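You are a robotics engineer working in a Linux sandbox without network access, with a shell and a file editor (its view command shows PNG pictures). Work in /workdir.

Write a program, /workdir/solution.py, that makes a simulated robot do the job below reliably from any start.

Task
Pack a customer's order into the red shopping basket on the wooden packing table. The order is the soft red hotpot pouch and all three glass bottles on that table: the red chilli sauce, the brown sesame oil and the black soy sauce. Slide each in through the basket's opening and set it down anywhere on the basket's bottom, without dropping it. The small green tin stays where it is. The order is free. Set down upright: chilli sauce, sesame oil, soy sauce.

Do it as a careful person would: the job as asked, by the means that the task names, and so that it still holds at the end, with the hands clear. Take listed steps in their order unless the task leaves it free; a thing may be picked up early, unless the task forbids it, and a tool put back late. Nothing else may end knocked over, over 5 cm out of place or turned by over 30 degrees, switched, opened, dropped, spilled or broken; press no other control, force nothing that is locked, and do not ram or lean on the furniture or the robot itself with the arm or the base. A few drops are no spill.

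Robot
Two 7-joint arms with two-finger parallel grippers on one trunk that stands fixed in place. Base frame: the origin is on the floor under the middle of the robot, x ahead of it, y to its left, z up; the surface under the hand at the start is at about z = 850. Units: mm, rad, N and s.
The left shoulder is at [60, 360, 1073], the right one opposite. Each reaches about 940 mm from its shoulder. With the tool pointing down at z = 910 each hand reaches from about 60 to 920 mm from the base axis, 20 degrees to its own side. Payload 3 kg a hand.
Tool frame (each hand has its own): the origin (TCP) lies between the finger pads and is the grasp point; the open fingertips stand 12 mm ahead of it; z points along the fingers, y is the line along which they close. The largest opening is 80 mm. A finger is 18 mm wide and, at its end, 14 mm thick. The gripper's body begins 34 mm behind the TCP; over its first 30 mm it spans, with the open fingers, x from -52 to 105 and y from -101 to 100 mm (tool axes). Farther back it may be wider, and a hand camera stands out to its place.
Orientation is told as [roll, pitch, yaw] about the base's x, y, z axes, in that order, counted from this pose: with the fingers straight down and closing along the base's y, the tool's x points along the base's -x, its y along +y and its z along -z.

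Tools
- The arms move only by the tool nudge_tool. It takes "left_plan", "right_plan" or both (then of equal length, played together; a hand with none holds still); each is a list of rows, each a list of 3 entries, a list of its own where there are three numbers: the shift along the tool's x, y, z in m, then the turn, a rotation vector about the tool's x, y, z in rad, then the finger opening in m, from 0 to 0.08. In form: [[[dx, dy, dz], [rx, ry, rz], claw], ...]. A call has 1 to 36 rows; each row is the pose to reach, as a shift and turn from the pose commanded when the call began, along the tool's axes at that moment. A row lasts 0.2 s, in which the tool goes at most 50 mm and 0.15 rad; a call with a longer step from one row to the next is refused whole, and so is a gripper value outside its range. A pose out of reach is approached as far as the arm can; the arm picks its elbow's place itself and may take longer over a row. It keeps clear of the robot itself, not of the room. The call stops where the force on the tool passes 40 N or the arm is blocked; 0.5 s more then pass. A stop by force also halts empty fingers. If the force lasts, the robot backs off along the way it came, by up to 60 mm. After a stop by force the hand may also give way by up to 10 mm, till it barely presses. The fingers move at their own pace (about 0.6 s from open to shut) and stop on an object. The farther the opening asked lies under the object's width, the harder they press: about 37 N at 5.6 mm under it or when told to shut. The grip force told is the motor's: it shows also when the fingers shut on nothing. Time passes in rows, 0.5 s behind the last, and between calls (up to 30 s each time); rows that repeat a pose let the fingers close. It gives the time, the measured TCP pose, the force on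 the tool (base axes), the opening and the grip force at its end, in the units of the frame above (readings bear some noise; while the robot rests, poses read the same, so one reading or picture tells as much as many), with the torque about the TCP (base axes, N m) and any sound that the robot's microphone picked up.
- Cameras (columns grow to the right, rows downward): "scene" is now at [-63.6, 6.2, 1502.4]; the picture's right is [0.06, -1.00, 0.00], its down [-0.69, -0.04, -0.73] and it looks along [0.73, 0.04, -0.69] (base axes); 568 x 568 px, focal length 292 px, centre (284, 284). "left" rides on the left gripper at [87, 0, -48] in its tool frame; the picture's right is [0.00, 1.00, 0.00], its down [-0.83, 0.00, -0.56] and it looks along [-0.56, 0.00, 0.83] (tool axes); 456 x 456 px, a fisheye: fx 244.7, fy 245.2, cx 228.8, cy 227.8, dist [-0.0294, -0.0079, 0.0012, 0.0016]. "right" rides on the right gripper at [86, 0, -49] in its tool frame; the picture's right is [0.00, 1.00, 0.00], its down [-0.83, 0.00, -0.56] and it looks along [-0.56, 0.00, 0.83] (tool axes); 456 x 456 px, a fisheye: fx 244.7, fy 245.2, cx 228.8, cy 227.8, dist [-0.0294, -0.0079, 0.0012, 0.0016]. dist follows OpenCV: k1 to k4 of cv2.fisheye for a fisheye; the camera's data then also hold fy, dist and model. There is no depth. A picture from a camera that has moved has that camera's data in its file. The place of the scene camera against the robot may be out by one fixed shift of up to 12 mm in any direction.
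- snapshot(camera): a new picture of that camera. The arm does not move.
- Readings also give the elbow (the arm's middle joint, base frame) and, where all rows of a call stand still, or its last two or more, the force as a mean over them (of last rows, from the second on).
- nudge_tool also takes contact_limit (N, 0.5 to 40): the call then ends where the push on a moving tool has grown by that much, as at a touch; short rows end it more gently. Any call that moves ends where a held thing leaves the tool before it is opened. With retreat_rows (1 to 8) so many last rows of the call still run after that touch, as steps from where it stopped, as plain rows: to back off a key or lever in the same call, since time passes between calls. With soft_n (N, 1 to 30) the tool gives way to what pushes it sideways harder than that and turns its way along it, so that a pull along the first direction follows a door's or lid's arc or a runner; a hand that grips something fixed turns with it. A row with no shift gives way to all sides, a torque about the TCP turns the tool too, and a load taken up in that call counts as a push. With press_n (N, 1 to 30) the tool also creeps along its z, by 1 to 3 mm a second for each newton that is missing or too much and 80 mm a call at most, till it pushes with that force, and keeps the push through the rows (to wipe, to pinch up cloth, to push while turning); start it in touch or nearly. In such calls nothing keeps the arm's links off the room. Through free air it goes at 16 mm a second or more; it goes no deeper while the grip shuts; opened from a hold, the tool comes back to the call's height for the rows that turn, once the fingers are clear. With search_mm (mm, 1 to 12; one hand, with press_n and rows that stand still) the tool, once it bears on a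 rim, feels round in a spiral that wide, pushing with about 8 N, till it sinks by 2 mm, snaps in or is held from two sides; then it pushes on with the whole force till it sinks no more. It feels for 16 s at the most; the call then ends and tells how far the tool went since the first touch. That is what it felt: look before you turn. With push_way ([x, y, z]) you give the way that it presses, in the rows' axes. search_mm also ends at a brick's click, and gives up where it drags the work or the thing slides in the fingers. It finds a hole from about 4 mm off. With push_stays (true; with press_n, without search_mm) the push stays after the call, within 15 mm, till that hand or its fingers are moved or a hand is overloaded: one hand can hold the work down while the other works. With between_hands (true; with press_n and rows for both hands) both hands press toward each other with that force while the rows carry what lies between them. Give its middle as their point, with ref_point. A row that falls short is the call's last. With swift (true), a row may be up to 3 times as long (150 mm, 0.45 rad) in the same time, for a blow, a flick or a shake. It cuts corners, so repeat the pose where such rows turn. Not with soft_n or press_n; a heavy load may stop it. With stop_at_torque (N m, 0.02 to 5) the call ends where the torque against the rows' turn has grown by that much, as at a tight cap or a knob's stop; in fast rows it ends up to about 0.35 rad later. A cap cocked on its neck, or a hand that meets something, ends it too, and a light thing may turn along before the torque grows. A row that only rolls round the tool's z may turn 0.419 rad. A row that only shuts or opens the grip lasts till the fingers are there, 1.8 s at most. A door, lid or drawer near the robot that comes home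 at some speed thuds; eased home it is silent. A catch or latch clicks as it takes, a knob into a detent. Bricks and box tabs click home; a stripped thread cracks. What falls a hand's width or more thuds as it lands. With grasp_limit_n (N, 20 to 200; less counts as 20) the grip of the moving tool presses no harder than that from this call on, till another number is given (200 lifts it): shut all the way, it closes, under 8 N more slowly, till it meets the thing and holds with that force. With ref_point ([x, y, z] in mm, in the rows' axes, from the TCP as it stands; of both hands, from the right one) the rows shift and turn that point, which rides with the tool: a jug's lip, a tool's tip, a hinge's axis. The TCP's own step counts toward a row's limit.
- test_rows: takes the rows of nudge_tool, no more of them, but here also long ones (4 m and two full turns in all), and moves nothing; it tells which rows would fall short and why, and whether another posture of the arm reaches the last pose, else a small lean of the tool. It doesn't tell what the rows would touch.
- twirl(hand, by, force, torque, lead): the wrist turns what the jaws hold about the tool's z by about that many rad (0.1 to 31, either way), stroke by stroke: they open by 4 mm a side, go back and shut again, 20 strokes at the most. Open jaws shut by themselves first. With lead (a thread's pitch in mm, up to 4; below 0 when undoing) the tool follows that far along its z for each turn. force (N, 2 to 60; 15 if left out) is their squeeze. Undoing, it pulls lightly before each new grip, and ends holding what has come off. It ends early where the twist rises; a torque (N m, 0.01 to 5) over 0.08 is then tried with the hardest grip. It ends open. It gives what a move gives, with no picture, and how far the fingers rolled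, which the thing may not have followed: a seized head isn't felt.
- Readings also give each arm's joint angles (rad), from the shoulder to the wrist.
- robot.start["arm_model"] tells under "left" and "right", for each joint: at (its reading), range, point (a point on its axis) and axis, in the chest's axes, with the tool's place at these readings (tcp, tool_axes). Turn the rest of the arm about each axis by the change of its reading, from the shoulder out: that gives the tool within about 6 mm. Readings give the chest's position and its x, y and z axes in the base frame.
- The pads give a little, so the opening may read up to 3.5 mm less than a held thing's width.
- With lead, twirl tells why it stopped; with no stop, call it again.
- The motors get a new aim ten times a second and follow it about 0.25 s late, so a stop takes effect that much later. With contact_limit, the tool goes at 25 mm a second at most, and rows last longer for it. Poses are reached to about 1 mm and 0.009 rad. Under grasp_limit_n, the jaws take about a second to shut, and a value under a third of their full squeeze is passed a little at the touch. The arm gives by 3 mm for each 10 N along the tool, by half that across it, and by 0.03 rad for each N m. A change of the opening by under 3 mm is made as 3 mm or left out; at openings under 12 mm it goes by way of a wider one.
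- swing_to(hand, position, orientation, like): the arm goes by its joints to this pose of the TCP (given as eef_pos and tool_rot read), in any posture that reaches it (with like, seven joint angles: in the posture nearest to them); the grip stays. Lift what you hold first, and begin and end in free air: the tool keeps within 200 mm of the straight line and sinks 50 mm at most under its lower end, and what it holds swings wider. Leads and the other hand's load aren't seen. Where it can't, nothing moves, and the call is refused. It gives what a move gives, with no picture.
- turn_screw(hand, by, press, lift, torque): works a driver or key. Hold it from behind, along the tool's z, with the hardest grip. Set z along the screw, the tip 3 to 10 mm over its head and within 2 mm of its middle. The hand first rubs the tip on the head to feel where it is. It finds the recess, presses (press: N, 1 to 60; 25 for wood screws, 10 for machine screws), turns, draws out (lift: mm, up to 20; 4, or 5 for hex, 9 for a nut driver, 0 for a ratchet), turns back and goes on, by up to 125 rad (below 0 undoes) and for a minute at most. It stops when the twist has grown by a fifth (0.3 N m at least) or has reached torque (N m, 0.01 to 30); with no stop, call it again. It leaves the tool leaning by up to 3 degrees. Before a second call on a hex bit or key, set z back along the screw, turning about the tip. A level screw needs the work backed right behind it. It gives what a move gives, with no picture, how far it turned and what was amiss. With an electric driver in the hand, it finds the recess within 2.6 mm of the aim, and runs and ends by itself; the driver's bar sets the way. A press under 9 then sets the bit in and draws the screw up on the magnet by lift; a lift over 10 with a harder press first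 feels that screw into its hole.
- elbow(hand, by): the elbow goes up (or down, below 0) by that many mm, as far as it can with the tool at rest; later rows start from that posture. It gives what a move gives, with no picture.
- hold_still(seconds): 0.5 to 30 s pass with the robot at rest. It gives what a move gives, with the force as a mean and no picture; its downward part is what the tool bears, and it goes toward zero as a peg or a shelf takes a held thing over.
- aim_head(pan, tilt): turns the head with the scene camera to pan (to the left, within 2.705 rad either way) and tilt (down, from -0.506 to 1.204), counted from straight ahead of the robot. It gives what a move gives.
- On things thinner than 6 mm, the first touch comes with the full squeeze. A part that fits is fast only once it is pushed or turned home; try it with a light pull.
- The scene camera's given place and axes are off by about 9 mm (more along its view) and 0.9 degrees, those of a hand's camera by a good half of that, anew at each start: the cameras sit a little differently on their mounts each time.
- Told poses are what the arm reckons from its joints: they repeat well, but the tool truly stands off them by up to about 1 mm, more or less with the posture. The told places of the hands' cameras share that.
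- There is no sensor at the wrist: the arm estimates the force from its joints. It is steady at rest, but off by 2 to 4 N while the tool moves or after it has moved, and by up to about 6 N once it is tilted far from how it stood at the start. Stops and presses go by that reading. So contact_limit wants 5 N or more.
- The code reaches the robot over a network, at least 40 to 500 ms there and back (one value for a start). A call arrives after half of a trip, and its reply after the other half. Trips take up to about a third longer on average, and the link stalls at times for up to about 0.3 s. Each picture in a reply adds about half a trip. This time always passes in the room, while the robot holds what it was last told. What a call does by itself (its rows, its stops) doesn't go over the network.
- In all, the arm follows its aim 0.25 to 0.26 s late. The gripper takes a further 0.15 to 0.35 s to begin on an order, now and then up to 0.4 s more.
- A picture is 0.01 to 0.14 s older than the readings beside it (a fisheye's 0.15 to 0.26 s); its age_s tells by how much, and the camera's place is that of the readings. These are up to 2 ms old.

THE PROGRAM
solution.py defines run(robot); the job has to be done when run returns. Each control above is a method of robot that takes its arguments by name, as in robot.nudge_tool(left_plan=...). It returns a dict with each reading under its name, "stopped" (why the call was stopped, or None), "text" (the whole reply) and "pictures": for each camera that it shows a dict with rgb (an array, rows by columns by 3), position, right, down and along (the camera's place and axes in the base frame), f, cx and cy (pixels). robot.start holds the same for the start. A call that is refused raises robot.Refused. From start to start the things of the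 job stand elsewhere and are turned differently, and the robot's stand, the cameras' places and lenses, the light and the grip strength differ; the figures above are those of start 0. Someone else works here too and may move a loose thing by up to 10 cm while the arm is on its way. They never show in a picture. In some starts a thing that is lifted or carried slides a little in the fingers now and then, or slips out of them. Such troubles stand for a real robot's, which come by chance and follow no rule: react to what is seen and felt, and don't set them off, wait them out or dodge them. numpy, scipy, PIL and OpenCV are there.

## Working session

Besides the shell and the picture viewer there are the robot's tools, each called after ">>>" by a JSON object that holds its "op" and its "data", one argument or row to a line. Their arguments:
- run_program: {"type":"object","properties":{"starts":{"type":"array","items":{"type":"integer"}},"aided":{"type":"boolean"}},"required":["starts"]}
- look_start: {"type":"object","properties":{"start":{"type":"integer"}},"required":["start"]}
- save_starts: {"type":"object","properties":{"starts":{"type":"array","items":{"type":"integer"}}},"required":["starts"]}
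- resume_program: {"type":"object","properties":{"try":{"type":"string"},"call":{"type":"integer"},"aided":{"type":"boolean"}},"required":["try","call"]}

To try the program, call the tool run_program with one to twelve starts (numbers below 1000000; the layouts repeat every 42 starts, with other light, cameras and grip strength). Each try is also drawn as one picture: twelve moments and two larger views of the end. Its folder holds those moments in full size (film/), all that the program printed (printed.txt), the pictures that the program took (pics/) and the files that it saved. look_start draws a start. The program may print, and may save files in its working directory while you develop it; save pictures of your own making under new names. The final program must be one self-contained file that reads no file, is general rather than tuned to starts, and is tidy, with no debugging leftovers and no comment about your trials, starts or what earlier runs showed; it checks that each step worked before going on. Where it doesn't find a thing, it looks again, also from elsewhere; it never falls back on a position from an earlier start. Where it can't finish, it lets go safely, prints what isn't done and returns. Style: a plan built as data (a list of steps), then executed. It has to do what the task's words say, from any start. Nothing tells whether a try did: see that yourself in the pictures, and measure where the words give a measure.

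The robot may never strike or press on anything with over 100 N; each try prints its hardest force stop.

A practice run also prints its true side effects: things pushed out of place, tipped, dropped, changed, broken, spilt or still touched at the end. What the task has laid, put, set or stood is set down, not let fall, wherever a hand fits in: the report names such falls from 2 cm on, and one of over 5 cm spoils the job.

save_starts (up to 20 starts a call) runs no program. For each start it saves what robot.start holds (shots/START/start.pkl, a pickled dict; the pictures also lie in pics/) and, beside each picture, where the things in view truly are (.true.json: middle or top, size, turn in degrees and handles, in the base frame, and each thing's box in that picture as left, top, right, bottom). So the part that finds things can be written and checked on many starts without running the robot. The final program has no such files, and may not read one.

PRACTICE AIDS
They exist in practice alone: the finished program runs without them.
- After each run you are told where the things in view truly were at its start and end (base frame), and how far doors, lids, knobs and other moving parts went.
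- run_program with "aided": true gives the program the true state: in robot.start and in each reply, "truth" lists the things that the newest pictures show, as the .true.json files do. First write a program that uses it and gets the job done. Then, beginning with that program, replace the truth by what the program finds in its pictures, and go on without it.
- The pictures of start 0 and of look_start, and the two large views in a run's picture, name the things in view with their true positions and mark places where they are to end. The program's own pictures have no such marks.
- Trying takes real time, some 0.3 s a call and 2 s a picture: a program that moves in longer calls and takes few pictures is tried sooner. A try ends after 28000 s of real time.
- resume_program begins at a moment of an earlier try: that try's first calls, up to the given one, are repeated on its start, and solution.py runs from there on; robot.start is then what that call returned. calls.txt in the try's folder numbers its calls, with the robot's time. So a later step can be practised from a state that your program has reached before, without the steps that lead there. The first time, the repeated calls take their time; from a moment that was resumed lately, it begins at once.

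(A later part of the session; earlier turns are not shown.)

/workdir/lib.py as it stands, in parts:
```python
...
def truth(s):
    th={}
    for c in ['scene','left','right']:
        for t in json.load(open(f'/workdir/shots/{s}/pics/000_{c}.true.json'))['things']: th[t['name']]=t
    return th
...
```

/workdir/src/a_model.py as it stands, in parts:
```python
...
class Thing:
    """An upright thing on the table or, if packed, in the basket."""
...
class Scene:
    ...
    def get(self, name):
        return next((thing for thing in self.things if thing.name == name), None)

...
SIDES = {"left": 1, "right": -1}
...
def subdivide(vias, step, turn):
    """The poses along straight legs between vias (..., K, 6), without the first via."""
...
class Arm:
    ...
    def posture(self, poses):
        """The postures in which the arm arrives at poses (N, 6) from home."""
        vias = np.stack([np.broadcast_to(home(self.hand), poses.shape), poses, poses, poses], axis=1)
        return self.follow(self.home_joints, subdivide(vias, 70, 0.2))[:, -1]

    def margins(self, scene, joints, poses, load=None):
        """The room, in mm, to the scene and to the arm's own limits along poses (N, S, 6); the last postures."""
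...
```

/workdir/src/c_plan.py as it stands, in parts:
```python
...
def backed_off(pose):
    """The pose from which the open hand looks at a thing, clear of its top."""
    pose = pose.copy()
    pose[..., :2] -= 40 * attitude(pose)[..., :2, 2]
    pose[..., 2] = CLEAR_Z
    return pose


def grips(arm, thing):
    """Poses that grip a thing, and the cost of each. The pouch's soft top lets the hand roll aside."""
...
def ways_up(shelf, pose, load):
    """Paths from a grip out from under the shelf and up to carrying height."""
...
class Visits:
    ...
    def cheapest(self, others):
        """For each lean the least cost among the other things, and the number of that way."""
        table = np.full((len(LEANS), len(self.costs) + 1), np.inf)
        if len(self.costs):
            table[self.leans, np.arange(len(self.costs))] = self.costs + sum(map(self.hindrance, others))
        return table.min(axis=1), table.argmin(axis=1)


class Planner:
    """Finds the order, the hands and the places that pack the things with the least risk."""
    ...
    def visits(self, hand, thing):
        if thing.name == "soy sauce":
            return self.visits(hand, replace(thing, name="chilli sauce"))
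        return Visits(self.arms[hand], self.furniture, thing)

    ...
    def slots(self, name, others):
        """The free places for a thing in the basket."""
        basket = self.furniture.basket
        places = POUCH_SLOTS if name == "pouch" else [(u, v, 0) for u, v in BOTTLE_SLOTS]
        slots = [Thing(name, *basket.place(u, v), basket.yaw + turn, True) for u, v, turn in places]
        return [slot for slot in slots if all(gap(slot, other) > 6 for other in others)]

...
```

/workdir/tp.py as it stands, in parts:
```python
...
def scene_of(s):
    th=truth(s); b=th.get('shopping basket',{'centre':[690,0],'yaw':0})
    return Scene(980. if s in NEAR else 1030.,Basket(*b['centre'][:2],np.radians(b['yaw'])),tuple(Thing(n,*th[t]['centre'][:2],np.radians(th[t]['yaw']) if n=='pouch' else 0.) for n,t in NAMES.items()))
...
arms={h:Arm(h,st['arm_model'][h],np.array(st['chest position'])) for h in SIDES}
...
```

```bash
cd /workdir && cat src/d_act.py src/e_job.py src/dev_log.py mk.sh
```

```text
# ------------------------------------------------------------------ moving

class Surprise(Exception):
    """The room is not as the plan assumed."""


class Hand:
    """One arm of the robot: its last readings, the pose that it was last told and the way that it came."""

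    def __init__(self, robot, name):
        self.robot, self.name, self.reply = robot, name, robot.start
        self.arm = Arm(name, robot.start["arm_model"][name], np.array(robot.start["chest position"]))
        self.camera, self.opening, self.load = Camera(), OPENING, None
        self.pose, self.trail = self.measured(), []

    def reading(self, key):
        return np.array(self.reply[f"{self.name}_{key}"], float)

    def measured(self):
        axes = Rotation.from_euler("xyz", self.reading("tool_rot")).as_matrix() @ FINGERS_DOWN
        return np.r_[self.reading("eef_pos"), np.arctan2(axes[0, 1], -axes[1, 1]),
                     np.arctan2(axes[2, 0], -axes[2, 2]), np.arcsin(-axes[2, 1])]

    @property
    def joints(self):
        return self.reading("joint angles")

    def holds(self, kind):
        return kind.held_gap[0] < self.reading("finger_gap") < kind.held_gap[1] and self.reading("grasp_force") > 11

    def send(self, poses, **options):
        """Play poses as rows. Tells why the call was stopped, or None."""
        axes = attitude(self.pose)
        shifts = (poses[:, :3] - self.pose[:3]) @ axes / 1000
        turns = Rotation.from_matrix(axes.T @ attitude(poses)).as_rotvec()
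        rows = [[shift.tolist(), turn.tolist(), self.opening / 1000] for shift, turn in zip(shifts, turns)]
        self.reply = self.robot.nudge_tool(**{f"{self.name}_plan": rows}, **options)
        self.pose, stopped = poses[-1], self.reply["stopped"]
        if stopped or np.linalg.norm(self.reading("eef_pos") - self.pose[:3]) > 8:
            measured = self.measured()
            measured[3] += 2 * np.pi * np.round((self.pose[3] - measured[3]) / (2 * np.pi))
            self.pose, stopped = measured, stopped or "it fell short of its aim"
        if self.load and ("left the tool" in str(stopped) or self.reading("finger_gap") < self.load.kind.held_gap[0] - 12):
            name, self.load = self.load.name, None
            raise Surprise(f"the {name} slipped out of the fingers")
        return stopped

    def move(self, vias, pace=30.0, **options):
        """Go through the vias, easing in and out of each leg. pace is the mean length of a row."""
        for via in vias:
            first, leg = self.pose, via - self.pose
            length = max(np.linalg.norm(leg[:3]), 340 * np.abs(leg[3:]).sum())
            if length < 0.5:
                continue
            count = int(max(length / pace + 1, np.sqrt(length) * (1.0 if self.load else 0.4), 2))
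            poses = first + leg * (1 - np.cos(np.linspace(0, np.pi, count + 1)[1:, None])) / 2
            self.trail.append(first)
            for part in np.array_split(poses, (count + 35) // 36):
                stopped = self.send(part, **options)
                if stopped:
                    raise Surprise(f"the {self.name} arm was stopped: {stopped}")

    def set_fingers(self, opening):
        self.opening = opening
        self.send(np.tile(self.pose, (5, 1)))

    def lower(self, height):
        """Lower the load until something bears it. Tells how far above that height of the hand this was."""
        for _ in range(3):
            first, last = self.pose, np.r_[self.pose[:2], height - 8, self.pose[3:]]
            rows = min(int(abs(first[2] - last[2]) / 3) + 1, 36)
            self.send(np.linspace(first, last, rows + 1)[1:], contact_limit=5)
            if self.pose[2] < height + 3 + self.load.kind.sag or self.pose[2] > first[2] - 3:
                break
        return self.pose[2] - height

    def release(self):
        """Open the fingers and back off."""
        self.load = None
        self.set_fingers(OPENING)
        if self.pose[2] < CLEAR_Z:
            self.move([backed_off(self.pose)], 12)

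    def swing_home(self):
        """Take up the home posture, from free air in front of the shelf."""
        if np.abs(self.joints - self.arm.home_joints).max() > 0.15:
            pose = home(self.name)
            orientation = Rotation.from_matrix(attitude(pose) @ FINGERS_DOWN.T).as_euler("xyz")
            self.reply = self.robot.swing_to(hand=self.name, position=pose[:3].tolist(),
                                             orientation=orientation.tolist(), like=self.arm.home_joints.tolist())
            self.pose = pose
            if self.reply["stopped"]:
                self.pose = self.measured()
                raise Surprise(f"the {self.name} arm was stopped: {self.reply['stopped']}")

    def look(self):
        return View(self.camera, self.robot.snapshot(camera=self.name)["pictures"][self.name])

    def look_from_the_sides(self, scene):
        """Pictures of what is under the hand from its left and its right, as far as there is room."""
        here, views = self.pose, []
        for side in (1, -1):
            shifts = np.array([(-back + 1j * side * aside) * np.exp(1j * here[3])
                               for aside in (75, 50) for back in (50, 10, 90)])
            poses = np.array([shifted(here, shift.real, shift.imag, rise) for shift in shifts for rise in (50, 15)])
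            paths = subdivide(np.stack([np.broadcast_to(here, poses.shape), poses], axis=1), 20, 1)
            roomy = self.arm.margins(scene, self.joints, paths)[0][:, 1:].min(axis=1) > 10
            if roomy.any():
                self.move([poses[roomy.argmax()]])
                views.append(self.look())
                self.move([here])
        return views


# ------------------------------------------------------------------ the job

ROUNDS = 8                  # surveys at the most
# Poses of the left hand (x, y, z, heading and lean in degrees) for a survey, and for a second look.
TOURS = (((610, 440, 1280, 15, 52), (460, 240, 1372, 10, 30), (610, 130, 1270, -15, 52), (560, -40, 1372, -30, 33)),
         ((590, 560, 1330, 15, 42), (570, 300, 1250, 0, 50), (440, 80, 1300, -20, 40), (580, -10, 1260, 0, 52)))
ACTIONS = ("approach", "take", "carry", "set_down", "withdraw")


@dataclass(frozen=True)
class Step:
    action: str             # the method of Packer that does the step and checks it
    trip: Trip


class Packer:
    """Surveys the table, makes the plan and executes its steps."""

    def __init__(self, robot):
        self.robot, self.hands = robot, {name: Hand(robot, name) for name in SIDES}
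        self.scene = self.planner = None
        self.unseen, self.blocked, self.doubted = set(), set(), set()

    def pack(self):
        """Work until a survey shows nothing more that can be packed."""
        for _ in range(ROUNDS):
            try:
                self.survey()
                plan = self.make_plan()
                if not plan:
                    return
                while plan:
                    step, *plan = plan
                    expected = self.scene.having(step.trip.goal)
                    getattr(self, step.action)(self.hands[step.trip.hand], step.trip)
                    if step.action == "withdraw" and self.scene != expected:
                        plan = self.make_plan()
            except (Surprise, self.robot.Refused) as surprise:
                print(f"Looking again: {surprise}")
                self.recover()

    def make_plan(self):
        _, trips = self.planner.plan(self.scene)
        return [Step(action, trip) for trip in trips for action in ACTIONS]

    # -------------------------------------------------------------- looking

    def wake(self):
        """Bring both hands from where they start to their homes. Gives a picture of each on the way."""
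        for hand in self.hands.values():
            x, y, _, *angles = hand.pose
            hand.move([np.r_[x - 10, y, 1270, angles], np.r_[480, hand.arm.side * 330, 1330, angles]])
        views = [hand.look() for hand in self.hands.values()]
        for hand in self.hands.values():
            hand.swing_home()
        return views

    def tour(self, stops):
        views = []
        for hand in self.hands.values():
            views.append(hand.look())
            for x, y, z, heading, lean in stops:
                side = hand.arm.side
                hand.move([np.array([x, side * y, z, side * np.radians(heading), np.radians(lean), 0])])
                views.append(hand.look())
            hand.move([home(hand.name)])
            hand.swing_home()
        return views

    def survey(self):
        """Find the basket and all things anew, with a second tour if one of them is missing."""
        earlier, views = self.scene, [] if self.hands["left"].trail else self.wake()
        for stops in TOURS:
            views += self.tour(stops)
            if earlier is None:
                calibrate(views)
            scene = perceive(views)
            if scene and len(scene.things) == len(KINDS):
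                break
        if scene is None:
            raise Surprise("the basket is not in sight")
        self.unseen = {name for name in ORDER if not scene.get(name)}
        packed = [thing for thing in earlier.things if thing.packed and thing.name in self.unseen] if earlier else []
        self.scene = scene.having(*packed)
        self.planner = Planner({name: hand.arm for name, hand in self.hands.items()}, self.scene, self.blocked)

    def inspect(self, hand, thing, reach, turn):
        """Look at a thing from close by. The pouch, and what isn't seen at once, is looked at from the sides too."""
        seen = None if thing.name == "pouch" else sight([hand.look()], thing, reach, turn)
        return seen or sight(hand.look_from_the_sides(self.scene) + [hand.look()], thing, reach, turn)

    # -------------------------------------------------------------- the steps

    def way(self, hand, vias):
        """The vias, shifted so that the hand and its load have the most room."""
        scene, load = (self.scene.without(hand.load.name), hand.load.kind) if hand.load else (self.scene, None)
        vias, margin = roomiest(hand.arm, scene, hand.joints, vias, load)
        out('path margin %.1f' % margin)
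        return vias, margin

    def approach(self, hand, trip):
        """Bring the hand over the thing and see that it stands where it stood."""
        vias, margin = self.way(hand, way_home(hand.name, self.scene.shelf, backed_off(trip.way_out[0]))[::-1])
        if margin < 0:
            self.blocked.add((trip.hand, trip.thing))
            raise Surprise(f"there is no room on the way to the {trip.thing.name}")
        hand.move(vias[1:])
        seen = self.inspect(hand, trip.thing, 30, 0.3)
        out('SEEN', trip.thing, seen)
        if not seen or np.linalg.norm(seen.xy - trip.thing.xy) > (22 if seen.name == "pouch" else 9):
            raise Surprise(f"the {trip.thing.name} is not where it was")
        self.scene = self.scene.having(replace(trip.thing, x=(seen.x + trip.thing.x) / 2, y=(seen.y + trip.thing.y) / 2))

    def take(self, hand, trip):
        """Grip the thing and lift it a little."""
        thing = self.scene.get(trip.thing.name)
        grip = np.r_[thing.xy, trip.way_out[0, 2:]]
        hand.move([grip], 12, contact_limit=12)
        hand.look()
        hand.set_fingers(0)
        if not hand.holds(thing.kind):
            raise Surprise(f"the fingers did not close on the {thing.name}")
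        hand.load, hand.trail = thing, []
        hand.move([lifted(grip, thing.kind)], 6)

    def carry(self, hand, trip):
        """Carry the thing over its goal, see that the basket is still there, and bring it down."""
        between = (trip.way_out[-1] + trip.way_in[-1]) / 2
        vias, margin = self.way(hand, [hand.pose, *trip.way_out[2:], between, *trip.way_in[:0:-1]])
        if margin < -4:
            self.blocked.add((trip.hand, trip.goal))
            raise Surprise(f"there is no room to carry the {trip.thing.name}")
        hand.move(vias[1:-2], 22)
        if trip.goal.packed:
            basket = self.scene.basket
            score, xy, yaw = locate([hand.look()], BASKET_TOP, RIM_Z, (basket.x, basket.y), 120, yaw=basket.yaw, turn=0.4)
            out('BASKET', score, xy - (basket.x, basket.y), yaw - basket.yaw)
            if score > 0.25 and np.hypot(*xy - (basket.x, basket.y)) + 150 * abs(yaw - basket.yaw) > 14:
                raise Surprise("the basket has been moved")
        hand.move(vias[-2:], 16)

    def set_down(self, hand, trip):
        """Lower the thing until it stands, and let go of it."""
        if hand.lower(trip.way_in[0, 2]) > 26 + 2 * trip.goal.kind.sag:
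            self.blocked.add((trip.hand, trip.goal))
            raise Surprise(f"something lies under the {trip.goal.name}")
        self.scene = self.scene.having(trip.goal)
        hand.release()

    def withdraw(self, hand, trip):
        """See that the thing stands, note where, and go home."""
        seen = self.inspect(hand, trip.goal, 45, 0.45)
        out('SEEN', trip.goal, seen)
        if not seen:
            raise Surprise(f"the {trip.goal.name} is not seen standing where it was set down")
        if np.linalg.norm(seen.xy - trip.goal.xy) > 6:
            self.scene = self.scene.having(seen)
        self.go_home(hand)

    def go_home(self, hand):
        if np.abs(hand.pose - home(hand.name)).max() > 0.01:
            hand.move(self.way(hand, way_home(hand.name, self.scene.shelf, hand.pose))[0][1:])
        hand.swing_home()

    # -------------------------------------------------------------- giving up a trip

    def recover(self):
        """Put back what a hand holds, along the way it came, and bring the hands home."""
        for hand in self.hands.values():
            if hand.load:
                try:
                    hand.move(hand.trail[:0:-1], 16)
                    hand.lower(hand.load.foot + hand.load.kind.grip_height)
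                except Surprise as surprise:
                    print(f"While putting it back, {surprise}")
            if hand.pose[2] < CLEAR_Z or not hand.opening:
                hand.release()
            self.go_home(hand)

    def report(self):
        for name in ORDER:
            thing = self.scene and self.scene.get(name)
            if not (thing and thing.packed):
                print(f"Not done: the {name} is not in the basket" + ("." if thing else ", and it was not found."))
            elif name in self.unseen:
                print(f"Not sure: the {name} was set down in the basket, but is not seen standing there.")


def run(robot):
    packer = Packer(robot)
    try:
        packer.pack()
    except (Surprise, robot.Refused) as surprise:
        print(f"Giving up: {surprise}")
    packer.report()
    out('FINAL', packer.scene)


import pickle, time, traceback
def out(*a): print(*a, file=open('out.txt', 'a'))
np.set_printoptions(precision=2, suppress=True, linewidth=170)
class Logged:
    def __init__(s, robot): s.r, s.start, s.Refused, s.log, s.truth = robot, robot.start, robot.Refused, [], {}; s.n = 0; s.see(robot.start)
    def see(s, r):
        tr = r.get('truth') or []
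        if isinstance(tr, dict): tr = tr.get('things', [])
        for t in tr:
            o = s.truth.get(t['name'])
            if o and 'centre' in t and (np.linalg.norm(np.subtract(o['centre'], t['centre'])) > 1.5 or o.get('tilt') != t.get('tilt')): out('   T', t['name'][:10], t['centre'], t.get('yaw'), 'tilt', t.get('tilt'), t.get('top_z', ''))
            s.truth[t['name']] = t
    def __getattr__(s, name):
        def call(**kw):
            r = getattr(s.r, name)(**kw); s.n += 1
            s.log.append((name, kw, r))
            h = kw.get('hand') or ('left' if 'left_plan' in kw else 'right' if 'right_plan' in kw else None)
            if h and h + '_eef_pos' in r: out(s.n, name[:5], h[0], r[h + '_eef_pos'], 'F', r[h + '_force'], 'gap', r[h + '_finger_gap'], r[h + '_grasp_force'], 'q', np.array(r[h + '_joint angles']), r['clock'], r['stopped'] or '', *[l for l in r['text'].split('\n') if 'short' in l or 'sound' in l or 'heard' in l])
            else: out(s.n, name, kw)
            s.see(r)
            return r
        return call
    def save(s): pickle.dump((s.start, s.log), open('log.pkl', 'wb'))
_run = run
def run(robot):
    r = Logged(robot)
    try: _run(r)
    except Exception: out(traceback.format_exc()); print(traceback.format_exc()[-600:])
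    finally: r.save()
cat src/a_model.py src/b_see.py src/c_plan.py src/d_act.py src/e_job.py src/dev_log.py > solution.py && python3 -m py_compile solution.py
```

```bash
cd /workdir && cat tp.py so.py ds.py e11.py; ls runs shots
```

```text
import sys,time,os
os.environ['OMP_NUM_THREADS']=os.environ['OPENBLAS_NUM_THREADS']='1'
from lib import truth,start,pickle
exec(open('src/a_model.py').read()+open('src/c_plan.py').read())
np.set_printoptions(precision=2,suppress=True,linewidth=170)
NAMES={'chilli sauce':'chilli sauce bottle','soy sauce':'soy sauce bottle','sesame oil':'sesame oil bottle','pouch':'hotpot base pouch','tin':'mint tin'}
NEAR={2,3,8,10,13,14,15,16,17,18,19,22,23,24}
def scene_of(s):
    th=truth(s); b=th.get('shopping basket',{'centre':[690,0],'yaw':0})
    return Scene(980. if s in NEAR else 1030.,Basket(*b['centre'][:2],np.radians(b['yaw'])),tuple(Thing(n,*th[t]['centre'][:2],np.radians(th[t]['yaw']) if n=='pouch' else 0.) for n,t in NAMES.items()))
st=start(0)
arms={h:Arm(h,st['arm_model'][h],np.array(st['chest position'])) for h in SIDES}
def show(plan): return ' | '.join('%s %s%s l%.0f h%.0f>%.0f r%.0f>%.0f (%.0f,%.0f)'%(t.hand[0].upper(),t.thing.name[:3],'' if t.goal.packed else '*',np.degrees(t.way_out[0,4]),np.degrees(t.way_out[0,3]),np.degrees(t.way_in[0,3]),np.degrees(t.way_out[0,5]),np.degrees(t.way_in[0,5]),t.goal.x,t.goal.y) for t in plan).replace(' r0>0','').replace(' r-0>-0','')
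if __name__=='__main__':
  for s in map(int,sys.argv[1:]):
    sc=scene_of(s); t=time.time()
    c,plan=Planner(arms,sc).plan(sc)
    print(s,'cost %.1f'%c,'%.0fs'%(time.time()-t),show(plan),flush=True)
import sys,re
for run in sys.argv[1:]:
    print('==',run, open(f'runs/{run}/printed.txt').read().strip()[:900]); m=[]
    for l in open(f'runs/{run}/out.txt'):
        l=re.sub(r'np\.float\d+\(([^)]*)\)',r'\1',l); l=re.sub(r'(\d\.\d\d)\d+',r'\1',l)
        if l.startswith('path'): m.append(l.split()[-1])
        elif l.startswith('SEEN'):
            T=re.findall(r"name='(...).*?x=([-\d.]+), y=([-\d.]+), yaw=([-\d.e]+), packed=(.)",l)
            m.append('%s%s(%s)'%(T[0][0],'*'*(T[0][4]=='T'),'%+.0f %+.0f'%(float(T[1][1])-float(T[0][1]),float(T[1][2])-float(T[0][2]))+(' %+.2f'%(float(T[1][3])-float(T[0][3])) if T[0][0]=='pou' else '') if len(T)>1 else 'NONE'))
        elif l.startswith('BASKET'): m.append('B'+l.split()[1])
        elif l.startswith('FINAL'): m.append('\n   FINAL '+' '.join('%s%s(%.0f,%.0f)'%(t[0],'*'*(t[4]=='T'),float(t[1]),float(t[2])) for t in re.findall(r"name='(...).*?x=([-\d.]+), y=([-\d.]+), yaw=([-\d.e]+), packed=(.)",l)))
        elif not re.match(r'\d+ |   T',l): m.append(l.strip())
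    print('  ',*m)
import sys,time,os
os.environ['OMP_NUM_THREADS']=os.environ['OPENBLAS_NUM_THREADS']='1'
from lib import truth,start,pickle,montage,glob,Image,log
exec(open('src/a_model.py').read()+open('src/b_see.py').read())
cv2.setNumThreads(1)
np.set_printoptions(precision=2,suppress=True,linewidth=170)
NAMES={'chilli sauce':'chilli sauce bottle','soy sauce':'soy sauce bottle','sesame oil':'sesame oil bottle','pouch':'hotpot base pouch','tin':'mint tin'}
BACK={5:1030,6:1080,8:980,9:1030,10:980,11:1080,14:980,15:980,16:980,17:1030,0:1030,4:1030,25:1030,26:1030,29:1030}
def true_scene(s):
    th=truth(s); b=th['shopping basket']
    return Scene(BACK.get(s,1030),Basket(*b['centre'][:2],np.radians(b['yaw'])),tuple(Thing(n,*th[t]['centre'][:2],np.radians(th[t]['yaw']) if n=='pouch' else 0.) for n,t in NAMES.items()))
RUNS=['010_start%d'%s for s in (5,6,8,9,10,11,14,15,16,17)]+['007_start%d'%s for s in (0,4,25,26,29)]
def pics(run):
    st,l=log(run)
    if run.startswith('007'): return [(h,r['pictures'][h]) for t,r in l if t=='snap' for h in r['pictures'] if h!='scene']
    return [(k['camera'],r['pictures'][k['camera']]) for n,k,r in l if n=='snapshot' and k['camera']!='scene']
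def cams(run):
    C={h:Camera() for h in SIDES}; f=f'runs/{run}/cal.pkl'
    if not os.path.exists(f):
        P=pics(run); calibrate([View(C[h],p) for h,p in (P if run[2]=='7' else P[:12])]); pickle.dump({h:(c.mount,c.cast) for h,c in C.items()},open(f,'wb'))
    for h,(m,c) in pickle.load(open(f,'rb')).items(): C[h].mount,C[h].cast=m,c
    return C
def views(run,sel=slice(0,12)):
    C=cams(run); return [View(C[h],p) for h,p in pics(run)[sel]]
def num(run): return int(run.split('start')[1])
def paint(M):
    e=np.hypot(M[...,0],M[...,1]); return (np.clip(np.dstack([M[...,2],e,e]),0,1)*255).astype(np.uint8)[::-1,::-1]
if __name__=='__main__':
    old=pickle.load(open('cal.pkl','rb'))
    for run in RUNS:
        C=cams(run); print(run,*[(C[h].mount-old[run][h])*[1e3,1e3,1e3,1,1,1] for h in SIDES],C['left'].cast,C['right'].cast)
def closeups(run):
    """(kind, view, name, truth dict) for the pictures after the survey"""
    st,l=log(run); C=cams(run); th={t['name']:t for t in st.get('truth',[])}; n=0; res=[]; last=None
    for i,(name,kw,r) in enumerate(l):
        for t in r.get('truth') or []: th[t['name']]=t
        if name!='snapshot': last=r; continue
        h=kw['camera']
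        if h=='scene': continue
        n+=1
        if n<=12: continue
        p=np.array(last[h+'_eef_pos']); held=last[h+'_finger_gap']<45
        near=min(list(NAMES)[:4],key=lambda k:np.linalg.norm(np.array(th[NAMES[k]]['centre'][:2])-p[:2]))
        res.append((i+1,'held' if held else 'close' if p[2]<1200 else 'home',View(C[h],r['pictures'][h]),near,dict(th)))
    return res
from ds import *
for run in RUNS[int(sys.argv[1])::2]:
    V=views(run); sc=true_scene(num(run)); t0=time.time(); g=perceive(V[2:]); b=sc.basket
    o='%2d back %+.0f B %+.0f %+.0f %+.1f'%(num(run),g.back-sc.back,g.basket.x-b.x,g.basket.y-b.y,np.degrees(half_turn(g.basket.yaw-b.yaw)))
    for t in sc.things:
        f=g.get(t.name); o+=' |%s '%t.name[:3]+('%+.0f %+.0f%s'%(*(f.xy-t.xy),'*'*f.packed) if f else 'MISSING')
    print(o,'%.0fs'%(time.time()-t0),flush=True)
runs:
003_start0
004_start0
005_start0
005_start1
006_start0
007_start0
007_start14
007_start25
007_start26
007_start29
007_start4
007_start9
008_start0
008_start1
008_start2
008_start3
009_start0
009_start12
009_start13
009_start4
009_start7
010_start10
010_start11
010_start14
010_start15
010_start16
010_start17
010_start5
010_start6
010_start8
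010_start9
011_start2
011_start21
012_start0
012_start1
012_start2
012_start3

shots:
0
1
10
11
12
13
14
15
16
17
18
19
2
20
21
22
23
24
25
26
27
28
29
3
4
5
6
7
8
9
```

View /workdir/start0/pics/000_scene.png

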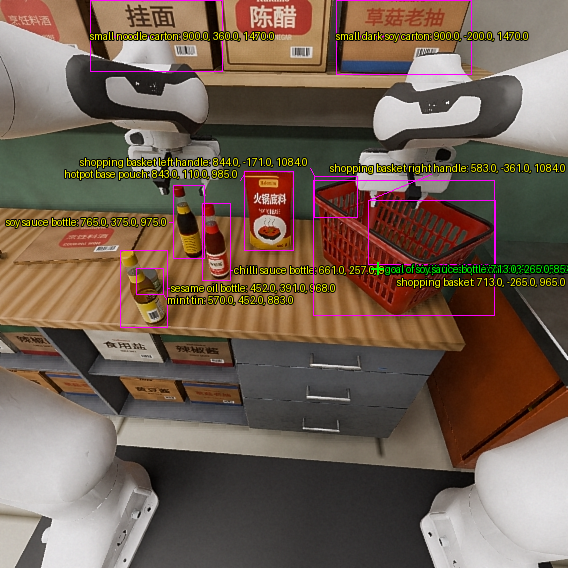

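```bash
cd /workdir && cat lib.py && python3 -c "
from lib import *
for s in range(30):
    th=truth(s)
    c=[(k[:14],v['centre'][:2]) for k,v in th.items() if 'carton' in k]
    b=th.get('shopping basket',{})
    p=th['hotpot base pouch']
    print(s,c,b.get('centre'),b.get('yaw'),p['centre'],p['yaw'])
"
```

```text
import json,pickle,glob,numpy as np,cv2
from PIL import Image
def truth(s):
    th={}
    for c in ['scene','left','right']:
        for t in json.load(open(f'/workdir/shots/{s}/pics/000_{c}.true.json'))['things']: th[t['name']]=t
    return th
def start(s): return pickle.load(open(f'/workdir/shots/{s}/start.pkl','rb'))
def loadpic(png):
    d=json.load(open(png[:-4]+'.json'))
    for k in ('position','right','down','along','dist'):
        if k in d: d[k]=np.array(d[k],float)
    d['rgb']=np.array(Image.open(png).convert('RGB'))
    return d
def proj(p,X):
    R=np.array([p['right'],p['down'],p['along']]); c=(np.asarray(X,float)-p['position'])@R.T
    if p.get('model')=='fisheye':
        r=np.hypot(c[...,0],c[...,1])+1e-9; t=np.arctan2(r,c[...,2]); k=p['dist']
        td=t*(1+k[0]*t**2+k[1]*t**4+k[2]*t**6+k[3]*t**8)
        return np.stack([p['cx']+p['f']*td*c[...,0]/r,p['cy']+p['fy']*td*c[...,1]/r],-1)
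    return np.stack([p['cx']+p['f']*c[...,0]/c[...,2],p['cy']+p['f']*c[...,1]/c[...,2]],-1)
def ray(p,uv):
    uv=np.asarray(uv,float)
    x=(uv[...,0]-p['cx'])/p['f']; y=(uv[...,1]-p['cy'])/p.get('fy',p['f'])
    R=np.array([p['right'],p['down'],p['along']])
    if p.get('model')=='fisheye':
        td=np.hypot(x,y)+1e-12; t=td.copy(); k=p['dist']
        for _ in range(8): t=td/(1+k[0]*t**2+k[1]*t**4+k[2]*t**6+k[3]*t**8)
        d=np.stack([np.sin(t)*x/td,np.sin(t)*y/td,np.cos(t)],-1)
    else:
        d=np.stack([x,y,np.ones_like(x)],-1); d/=np.linalg.norm(d,axis=-1,keepdims=True)
    return d@R
def onplane(p,uv,ax,val):
    d=ray(p,uv); t=(val-p['position'][ax])/d[...,ax]
    return p['position']+d*t[...,None]
def sample(p,X):
    uv=proj(p,X).astype(np.float32)
    return cv2.remap(p['rgb'],uv[...,0],uv[...,1],cv2.INTER_CUBIC)
def montage(ims,n,path):
    h=max(i.shape[0] for i in ims); w=max(i.shape[1] for i in ims); m=(len(ims)+n-1)//n
    o=np.zeros((h*m,w*n,3),np.uint8)
    for k,i in enumerate(ims):
        if i.ndim==2: i=np.dstack([i]*3)
        o[h*(k//n):h*(k//n)+i.shape[0],w*(k%n):w*(k%n)+i.shape[1]]=i
    Image.fromarray(o).save(path)
def log(run): return pickle.load(open(f'/workdir/runs/{run}/log.pkl','rb'))
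def snaps(run): return {i+1:list(r['pictures'].values())[0] for i,(n,k,r) in enumerate(log(run)[1]) if n=='snapshot'}
0 [('small dark soy', [900.0, -200.0]), ('small noodle c', [900.0, 360.0])] [713.0, -265.0, 965.0] -144.0 [843.0, 110.0, 985.0] -92.0
1 [] [688.0, -176.0, 965.0] -45.0 [890.0, 150.0, 985.0] 0.0
2 [('small dark soy', [850.0, -250.0])] [634.0, -303.0, 965.0] 166.0 [675.0, 221.0, 985.0] 2.0
3 [] [680.0, -255.0, 965.0] 64.0 [684.0, 219.0, 985.0] -180.0
4 [('small noodle c', [900.0, 310.0]), ('small vinegar ', [900.0, 30.0]), ('small dark soy', [900.0, -250.0])] [679.0, -307.0, 965.0] -77.0 [950.0, 148.0, 985.0] 1.0
5 [('small dark soy', [900.0, -200.0])] [716.0, -242.0, 965.0] 83.0 [783.0, 187.0, 985.0] -179.0
6 [] [755.0, -113.0, 965.0] 113.0 [938.0, 224.0, 985.0] 178.0
7 [] [727.0, -305.0, 965.0] 103.0 [690.0, 132.0, 985.0] 88.0
8 [('small dark soy', [850.0, -200.0]), ('small vinegar ', [850.0, 80.0])] [703.0, -258.0, 965.0] -127.0 [737.0, 200.0, 985.0] 0.0
9 [('small noodle c', [900.0, 260.0])] [653.0, -348.0, 965.0] 6.0 [750.0, -62.0, 985.0] 0.0
10 [('small dark soy', [850.0, -250.0]), ('small vinegar ', [850.0, 30.0])] [619.0, -268.0, 965.0] -142.0 [712.0, 139.0, 985.0] 0.0
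11 [] [746.0, -266.0, 965.0] -7.0 [800.0, 124.0, 985.0] 0.0
12 [('small dark soy', [900.0, -300.0]), ('small vinegar ', [900.0, -20.0])] [709.0, -278.0, 965.0] 46.0 [685.0, 203.0, 985.0] 2.0
13 [('small noodle c', [850.0, 310.0]), ('small dark soy', [850.0, -250.0])] [661.0, -237.0, 965.0] 23.0 [783.0, 196.0, 985.0] -89.0
14 [('small vinegar ', [850.0, 30.0]), ('small dark soy', [850.0, -250.0])] [670.0, -62.0, 965.0] 77.0 [650.0, 312.0, 985.0] -91.0
15 [] [583.0, -282.0, 965.0] -102.0 [749.0, 150.0, 985.0] 0.0
16 [('small noodle c', [850.0, 310.0]), ('small dark soy', [850.0, -250.0]), ('small vinegar ', [850.0, 30.0])] [692.0, -307.0, 965.0] -35.0 [700.0, 21.0, 985.0] 0.0
17 [('small noodle c', [900.0, 310.0])] [619.0, -248.0, 965.0] 52.0 [842.0, 354.0, 985.0] 0.0
18 [('small vinegar ', [850.0, 30.0]), ('small noodle c', [850.0, 310.0])] [655.0, -369.0, 965.0] -179.0 [700.0, -6.0, 985.0] 0.0
19 [] [610.0, -264.0, 965.0] 89.0 [723.0, 150.0, 985.0] 0.0
20 [] None None [750.0, 278.0, 985.0] 0.0
21 [] [723.0, -192.0, 965.0] -26.0 [750.0, 229.0, 985.0] 0.0
22 [('small noodle c', [850.0, 310.0]), ('small dark soy', [850.0, -250.0])] [658.0, -171.0, 965.0] -110.0 [740.0, 150.0, 985.0] 0.0
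23 [('small dark soy', [850.0, -250.0])] [656.0, -254.0, 965.0] -26.0 [597.0, 150.0, 985.0] 0.0
24 [('small dark soy', [850.0, -200.0]), ('small noodle c', [850.0, 360.0]), ('small vinegar ', [850.0, 80.0])] [588.0, -254.0, 965.0] 82.0 [633.0, 200.0, 985.0] 0.0
25 [('small dark soy', [900.0, -250.0])] [805.0, -170.0, 965.0] 90.0 [865.0, 150.0, 985.0] 0.0
26 [('small noodle c', [900.0, 260.0]), ('small vinegar ', [900.0, -20.0])] [690.0, -335.0, 965.0] 90.0 [750.0, -15.0, 985.0] 0.0
27 [] [740.0, -133.0, 965.0] 77.0 [853.0, 192.0, 985.0] -1.0
28 [] [722.0, -344.0, 965.0] -104.0 [800.0, 21.0, 985.0] 0.0
29 [] [699.0, 19.0, 965.0] -170.0 [750.0, 313.0, 985.0] 0.0
```

```bash
cd /workdir && sed -i 's/^NEAR=.*/NEAR={2,8,10,13,14,15,16,18,19,22,23,24}; FAR={6,11}/; s/Scene(980. if s in NEAR else 1030.,/Scene(980. if s in NEAR else 1080. if s in FAR else 1030.,/' tp.py && cat > d25.py <<'E'
from tp import *
s=int(sys.argv[1]); sc=scene_of(s); P=Planner(arms,sc)
print(sc)
for slot in P.slots('pouch',()):
    for h in SIDES:
        v=P.visits(h,slot); c,k=v.cheapest(())
        print(h[0],'(%.0f,%.0f,%.0f)'%(slot.x,slot.y,np.degrees(slot.yaw)),len(v.costs),c)
E
python3 d25.py 25
```

```text
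Scene(back=1030.0, basket=Basket(x=805.0, y=-170.0, yaw=np.float64(1.5707963267948966)), things=(Thing(name='chilli sauce', x=605.0, y=-61.0, yaw=0.0, packed=False), Thing(name='soy sauce', x=777.0, y=402.0, yaw=0.0, packed=False), Thing(name='sesame oil', x=547.0, y=384.0, yaw=0.0, packed=False), Thing(name='pouch', x=865.0, y=150.0, yaw=np.float64(0.0), packed=False), Thing(name='tin', x=685.0, y=450.0, yaw=0.0, packed=False)))
l (805,-282,180) 0 [inf inf inf inf inf inf inf]
r (805,-282,180) 0 [inf inf inf inf inf inf inf]
l (805,-58,180) 0 [inf inf inf inf inf inf inf]
r (805,-58,180) 0 [inf inf inf inf inf inf inf]
l (852,-250,90) 0 [inf inf inf inf inf inf inf]
r (852,-250,90) 0 [inf inf inf inf inf inf inf]
l (758,-250,90) 0 [inf inf inf inf inf inf inf]
r (758,-250,90) 0 [inf inf inf inf inf inf inf]
l (852,-90,90) 0 [inf inf inf inf inf inf inf]
r (852,-90,90) 0 [inf inf inf inf inf inf inf]
l (758,-90,90) 0 [inf inf inf inf inf inf inf]
r (758,-90,90) 0 [inf inf inf inf inf inf inf]
l (805,-262,45) 0 [inf inf inf inf inf inf inf]
r (805,-262,45) 0 [inf inf inf inf inf inf inf]
l (805,-262,135) 0 [inf inf inf inf inf inf inf]
r (805,-262,135) 0 [inf inf inf inf inf inf inf]
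l (805,-78,45) 0 [inf inf inf inf inf inf inf]
r (805,-78,45) 0 [inf inf inf inf inf inf inf]
l (805,-78,135) 0 [inf inf inf inf inf inf inf]
r (805,-78,135) 0 [inf inf inf inf inf inf inf]
```

```bash
cd /workdir && cat > d25.py <<'E'
from tp import *
s=int(sys.argv[1]); sc=scene_of(s); F=replace(sc,things=())
slot=Thing('pouch',*map(float,sys.argv[2:4]),np.radians(float(sys.argv[4])),True)
for h in SIDES:
    arm=arms[h]; poses,costs=grips(arm,slot); probes=np.stack([poses,backed_off(poses)],1); J=arm.posture(poses)
    m=arm.margins(F,J,probes)[0]
    for k in range(len(poses)):
        if m[k].min()>-12:
            W=np.array(ways_up(F.shelf,poses[k],slot.kind)); path=subdivide(W,35,.15)
            mm=arm.margins(F,J[k],path,slot.kind)[0]; b=mm.min(1).argmax()
            print(h[0],np.degrees(poses[k,3:]),m[k],'way',mm[b].min().round(1),mm[b].argmin(),W[b,2,:3],J[k])
E
python3 d25.py 25 758 -250 90; echo; python3 d25.py 25 758 -90 90
```

```text
r [-90.   5.  18.] [11.82 24.36] way -40.5 8 [ 678.76 -250.   1126.  ] [-0.2   0.35  0.44  1.65 -0.37  0.91 -1.17]
r [-90.  20.  18.] [ 7.27 24.47] way -40.9 9 [ 662.28 -364.86 1126.  ] [-0.22  0.42  0.56  1.56 -0.73  1.12 -0.93]
r [-90.  28.  18.] [ 3.81 24.36] way -39.5 4 [ 661.15 -366.22 1126.  ] [-0.22  0.48  0.65  1.5  -0.9   1.27 -0.84]
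r [-90.  36.  18.] [-0.3  24.23] way -40.4 4 [ 659.82 -367.82 1126.  ] [-0.22  0.56  0.73  1.44 -1.07  1.44 -0.78]
r [-90.  44.  18.] [-4.96 24.22] way -40.8 5 [ 658.3  -369.64 1216.  ] [-0.21  0.65  0.82  1.38 -1.24  1.62 -0.73]
r [-90.  51.   0.] [19.7  -6.84] way -38.7 4 [ 644.  -386.8 1126. ] [-0.01  0.86  0.76  1.01 -1.3   1.96 -1.06]
r [-90.  51.  18.] [-9.44 23.87] way -40.2 4 [ 656.85 -371.38 1216.  ] [-0.2   0.74  0.89  1.32 -1.4   1.77 -0.72]
r [-90.  57.   0.] [15.42 13.88] way -38.7 4 [ 644.  -386.8 1126. ] [ 0.    0.9   0.8   0.99 -1.44  2.03 -1.07]

r [-90.   5.  18.] [11.82 24.53] way -40.5 8 [ 678.76 -185.09 1126.  ] [-0.01  0.55  0.56  1.38 -0.57  1.09 -0.89]
r [-90.  20.  18.] [ 7.27 23.82] way -41.7 5 [ 677.28 -186.86 1216.  ] [ 0.05  0.68  0.67  1.19 -0.88  1.4  -0.76]
r [-90.  28.  18.] [ 3.81 22.58] way -40.7 7 [ 676.15 -188.22 1216.  ] [ 0.1   0.77  0.73  1.08 -1.05  1.58 -0.73]
r [-90.  36.  18.] [-0.3  14.19] way -40.5 8 [ 674.82 -189.82 1126.  ] [ 0.16  0.88  0.78  0.94 -1.22  1.75 -0.74]
r [-90.  44.  18.] [-4.96 -1.22] way -40.9 6 [ 673.3  -191.64 1216.  ] [ 0.26  1.    0.81  0.76 -1.41  1.91 -0.79]
```

```bash
cd /workdir && cat src/x_exp.py; grep -n "SEEN\|gap 0\.\|gap 1\." runs/012_start0/out.txt | cut -c1-200 | head -50; python3 - <<'E'
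import re,glob,pickle,numpy as np
from scipy.spatial.transform import Rotation
for f in sorted(glob.glob('runs/0[01][0-9]_start*/log.pkl')):
    if f[5:8]<'008': continue
    st,l=pickle.load(open(f,'rb')); o=[]; held=False
    for i,(n,k,r) in enumerate(l):
        for h in ('left','right'):
            if h+'_plan' in k:
                now=r[h+'_finger_gap']<10
                if now!=held:
                    ax=Rotation.from_euler('xyz',r[h+'_tool_rot']).as_matrix()@np.diag([-1.,1,-1])
                    o.append('%d%s %s l%.0f r%.0f'%(i+1,h[0],'grip' if now else 'rel',np.degrees(np.arctan2(ax[2,0],-ax[2,2])),np.degrees(np.arcsin(-ax[2,1]))))
                held=now
    print(f[5:-8],*o,sep=' | ')
E
```

```text
def run(robot):
    hands={h:Hand(robot,h) for h in SIDES}
    for h in hands.values():
        p=h.pose; h.opening=OPENING; h.move([np.r_[p[0]-10,p[1],1270,p[3:]],np.r_[480,SIDES[h.name]*330,1330,p[3:]]])
    for h in hands.values(): h.swing_home()
    h=hands['left']; P=lambda:robot.truth['hotpot base pouch']; x0,y0=P()['centre'][:2]; lean=np.radians(32)
    h.move([np.array([x0-80,y0,1250,0,lean,0])]); h.look()
    for depth,force in [(26,20),(36,20),(46,20),(26,200),(36,200),(46,200)]*2:
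        c=P()['centre']
        if c[2]<960: print('fell'); return
        g=np.array([c[0],c[1],1120-depth,0,lean,0]); h.move([backed_off(g)]); h.move([g],12)
        h.opening=0; h.send(np.tile(g,(6,1)),grasp_limit_n=force); o=[]
        up=np.array([x0,y0,g[2]+40,0,lean,0])
        try:
            for via in [shifted(g,dz=40),up+(-40,-30,60,.3,0,.3),up+(20,30,0,-.3,0,0),up+(-40,30,60,0,0,-.3),up+(20,-30,0,.3,0,0),up+(-40,0,60,-.3,0,.3),up]:
                h.move([via],22); d=np.array(P()['centre'])-h.reading('eef_pos'); o.append('%.0f/%.1f'%(d[2]+135-depth,h.reading('finger_gap')))
            h.send(subdivide(np.array([up,shifted(up,dz=-50)]),3,1),contact_limit=5)
        except Surprise as e: o.append('LOST')
        z=h.pose[2]; h.set_fingers(OPENING); h.move([backed_off(h.pose)],12); h.set_fingers(OPENING)
        print(depth,force,*o,'hang',d[:2].round(),'touch %.0f'%(z-g[2]),'land',(np.array(P()['centre'][:2])-(x0,y0)).round())
34:SEEN Thing(name='chilli sauce', x=np.float64(660.1286540623834), y=np.float64(257.74423042781575), yaw=0.0, packed=False) Thing(name='chilli sauce', x=np.float64(660.1286540623834), y=np.float64(25
49:SEEN Thing(name='chilli sauce', x=np.float64(640.0), y=70, yaw=0.0, packed=False) Thing(name='chilli sauce', x=np.float64(641.0), y=np.float64(70.0), yaw=0.0, packed=False)
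60:SEEN Thing(name='chilli sauce', x=np.float64(640.0), y=70, yaw=0.0, packed=False) Thing(name='chilli sauce', x=np.float64(640.0), y=np.float64(69.0), yaw=0.0, packed=False)
78:SEEN Thing(name='chilli sauce', x=np.float64(842.1684454264793), y=np.float64(-238.31653383280107), yaw=np.float64(0.6293024998440275), packed=True) Thing(name='chilli sauce', x=np.float64(840.6684
90:SEEN Thing(name='sesame oil', x=np.float64(449.8898085686062), y=np.float64(391.8621146221219), yaw=0.0, packed=False) Thing(name='sesame oil', x=np.float64(449.8898085686062), y=np.float64(391.862
105:SEEN Thing(name='sesame oil', x=np.float64(640.0), y=70, yaw=0.0, packed=False) Thing(name='sesame oil', x=np.float64(638.5), y=np.float64(71.5), yaw=0.0, packed=False)
117:SEEN Thing(name='sesame oil', x=np.float64(640.0), y=70, yaw=0.0, packed=False) Thing(name='sesame oil', x=np.float64(640.0), y=np.float64(70.0), yaw=0.0, packed=False)
134:SEEN Thing(name='sesame oil', x=np.float64(777.4933862037519), y=np.float64(-285.40301506188337), yaw=np.float64(0.6293024998440275), packed=True) Thing(name='sesame oil', x=np.float64(776.4933862
147:SEEN Thing(name='soy sauce', x=np.float64(764.4356729688084), y=np.float64(375.7380762174859), yaw=0.0, packed=False) Thing(name='soy sauce', x=np.float64(764.4356729688084), y=np.float64(375.7380
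162:SEEN Thing(name='soy sauce', x=np.float64(640.0), y=-30, yaw=0.0, packed=False) Thing(name='soy sauce', x=np.float64(638.5), y=np.float64(-29.0), yaw=0.0, packed=False)
173:SEEN Thing(name='soy sauce', x=np.float64(640.0), y=-30, yaw=0.0, packed=False) Thing(name='soy sauce', x=np.float64(637.5), y=np.float64(-30.0), yaw=0.0, packed=False)
191:SEEN Thing(name='soy sauce', x=np.float64(711.5723124830367), y=np.float64(-194.85793215006524), yaw=np.float64(0.6293024998440275), packed=True) Thing(name='soy sauce', x=np.float64(709.072312483
206:SEEN Thing(name='pouch', x=np.float64(850.0437381682907), y=np.float64(109.3107850953055), yaw=np.float64(-1.6090310189335195), packed=False) Thing(name='pouch', x=np.float64(847.5437381682907), y
209:174 nudge l [848.6, 108.9, 1092.8] F [0.5, -2.1, 2.0] gap 1.6 37.0 q [ 0.15  0.91  0.59  0.89 -1.2   1.32 -0.72] 395.8 
210:175 nudge l [848.8, 109.0, 1120.8] F [1.7, -0.4, -3.9] gap 1.6 36.8 q [ 0.18  0.92  0.59  0.8  -1.18  1.37 -0.78] 397.7 
212:176 nudge l [688.8, 110.2, 1170.0] F [0.9, -0.8, -2.5] gap 1.6 36.8 q [-0.16  0.26  0.78  1.7  -0.97  1.16 -0.61] 401.4 
213:177 nudge l [680.9, 87.8, 1317.1] F [-0.3, -0.3, -2.3] gap 1.0 37.2 q [-0.14  0.21  0.81  1.43 -0.83  1.26 -0.97] 404.8 
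214:178 nudge l [660.4, 40.9, 1371.6] F [-0.3, 0.1, -2.3] gap 1.0 37.1 q [-0.01  0.37  0.88  1.06 -0.77  1.52 -1.58] 408.9 
215:179 nudge l [609.4, -29.2, 1298.0] F [-0.4, 0.1, -1.5] gap 1.0 36.4 q [-0.08  0.35  1.04  1.31 -0.74  1.44 -1.99] 413.0 
216:180 nudge l [640.5, -29.4, 1121.6] F [-0.4, 0.3, -1.2] gap 0.0 29.5 q [-0.23  0.42  1.02  1.72 -0.84  0.95 -2.03] 416.5 
217:181 nudge l [639.2, -30.3, 1094.3] F [-0.5, 0.9, 2.6] gap 0.0 29.4 q [-0.21  0.44  0.99  1.75 -0.88  0.91 -1.99] 420.0 stopped in row 13 (left hand): the force on the tool changed by as much as wa
227:SEEN Thing(name='pouch', x=np.float64(640.0), y=-30, yaw=0.0, packed=False) Thing(name='pouch', x=np.float64(628.0), y=np.float64(-40.5), yaw=np.float64(-0.2881539445469647), packed=False)
246:SEEN Thing(name='pouch', x=np.float64(628.0), y=np.float64(-40.5), yaw=np.float64(-0.2881539445469647), packed=False) Thing(name='pouch', x=np.float64(630.5), y=np.float64(-41.5), yaw=np.float64(-
249:209 nudge r [628.8, -40.3, 1093.7] F [2.2, -1.2, -0.9] gap 1.3 37.1 q [-0.02  0.2   0.64  1.9  -0.66  0.87 -1.88] 467.7 
250:210 nudge r [628.6, -40.4, 1122.1] F [2.7, -0.5, -6.1] gap 1.0 35.6 q [-0.03  0.17  0.65  1.86 -0.61  0.92 -1.93] 469.6 
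252:211 nudge r [627.1, 12.8, 1136.0] F [0.2, -0.4, -4.8] gap 1.0 35.9 q [ 0.07  0.27  0.67  1.7  -0.68  1.04 -1.85] 472.4 
253:212 nudge r [628.2, -44.3, 1364.1] F [1.5, -1.0, -5.4] gap 1.0 36.3 q [ 0.05  0.21  0.67  1.22 -0.51  1.46 -2.26] 476.2 
254:213 nudge r [632.5, -179.0, 1396.2] F [2.0, -0.8, -5.6] gap 1.0 36.1 q [-0.13  0.01  0.55  1.35 -0.34  1.42 -2.4 ] 479.3 
255:214 nudge r [625.0, -291.0, 1350.5] F [2.1, -1.0, -3.6] gap 1.0 35.9 q [-0.3  -0.21  0.42  1.72 -0.11  1.17 -2.7 ] 482.4 
258:216 nudge r [636.2, -316.6, 1159.2] F [2.0, -0.1, -5.6] gap 1.0 41.9 q [-0.25 -0.19  0.32  2.21 -0.06  0.64 -2.9 ] 487.3 
259:217 nudge r [636.5, -317.2, 1125.8] F [2.0, -0.3, -3.2] gap 0.6 39.1 q [-0.26 -0.16  0.34  2.26 -0.11  0.56 -2.82] 489.2 
260:218 nudge r [636.0, -317.4, 1095.7] F [2.6, -1.3, -1.0] gap 0.6 34.5 q [-0.26 -0.12  0.34  2.31 -0.14  0.48 -2.79] 492.9 stopped in row 13 (right hand): the force on the tool changed by as much as
270:SEEN Thing(name='pouch', x=np.float64(637.8190016258944), y=np.float64(-317.82316763396017), yaw=np.float64(-0.15609566355342075), packed=True) Thing(name='pouch', x=np.float64(672.3190016258944),
008_start0 | 12r grip l51 r-0 | 16r rel l51 r-0
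008_start1 | 82l grip l44 r-0 | 93l rel l44 r0
008_start2 | 12r grip l44 r-0 | 23r rel l44 r0
008_start3 | 82r grip l44 r-0 | 93r rel l44 r-0
009_start0 | 153l grip l28 r-33 | 163l rel l28 r-0 | 177r grip l28 r0 | 188r rel l28 r-0
009_start12 | 36r grip l44 r33 | 47r rel l44 r0
009_start13 | 59l grip l44 r-33 | 70l rel l44 r-18
009_start4 | 38l grip l51 r0 | 48l rel l51 r-0 | 99r grip l27 r-0 | 109r rel l28 r-1
009_start7 | 36l grip l28 r-18 | 46l rel l28 r-0 | 60r grip l28 r-0 | 71r rel l28 r-0
010_start10 | 80r grip l28 r-0 | 90r rel l28 r-0
010_start11 | 59r grip l36 r18 | 69r rel l36 r0
010_start14 | 102l grip l28 r-0 | 112l rel l28 r0
010_start15 | 78r grip l36 r0 | 88r rel l36 r0
010_start16 | 103r grip l28 r-0 | 113r rel l28 r0
010_start17 | 102l grip l51 r-0 | 112l rel l51 r0
010_start5 | 79r grip l44 r18 | 89r rel l44 r0
010_start6 | 36l grip l44 r0 | 46l rel l44 r-33
010_start8 | 124r grip l36 r18 | 134r rel l36 r-0
010_start9 | 58r grip l28 r-0 | 68r rel l28 r-0
011_start2 | 11l grip l32 r0 | 20l rel l32 r0 | 25l grip l32 r0 | 34l rel l32 r0 | 39l grip l32 r-0 | 48l rel l32 r-0 | 53l grip l32 r0 | 62l rel l32 r0 | 67l grip l32 r-0 | 76l rel l32 r0 | 81l grip l32 r-0 | 90l rel l32 r-0 | 95l grip l32 r-0 | 104l rel l32 r-0 | 109l grip l32 r-0 | 118l rel l32 r0 | 123l grip l32 r-0 | 132l rel l32 r-0 | 137l grip l32 r0 | 146l rel l32 r-0 | 151l grip l32 r-0 | 160l rel l32 r0 | 165l grip l32 r0 | 174l rel l32 r-0
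011_start21 | 11l grip l32 r0 | 20l rel l32 r-0 | 25l grip l32 r-0 | 34l rel l32 r-0 | 39l grip l32 r-0 | 48l rel l32 r-0 | 53l grip l32 r-0 | 62l rel l32 r-0 | 67l grip l32 r-0 | 76l rel l32 r-0 | 81l grip l32 r-0 | 90l rel l32 r-0 | 95l grip l32 r-0 | 104l rel l32 r0 | 109l grip l32 r0 | 118l rel l32 r-0 | 123l grip l32 r-0 | 132l rel l32 r-0 | 137l grip l32 r-0 | 146l rel l32 r-0 | 151l grip l32 r-0 | 160l rel l32 r0 | 165l grip l31 r0 | 174l rel l32 r0
012_start0 | 174l grip l27 r-33 | 182l rel l28 r-0 | 209r grip l28 r-0 | 219r rel l28 r0
012_start1 | 114l grip l44 r0 | 124l rel l44 r-0
012_start2 | 89r grip l36 r18 | 99r rel l36 r0
012_start3 | 66r grip l36 r18 | 76r rel l36 r-0
```

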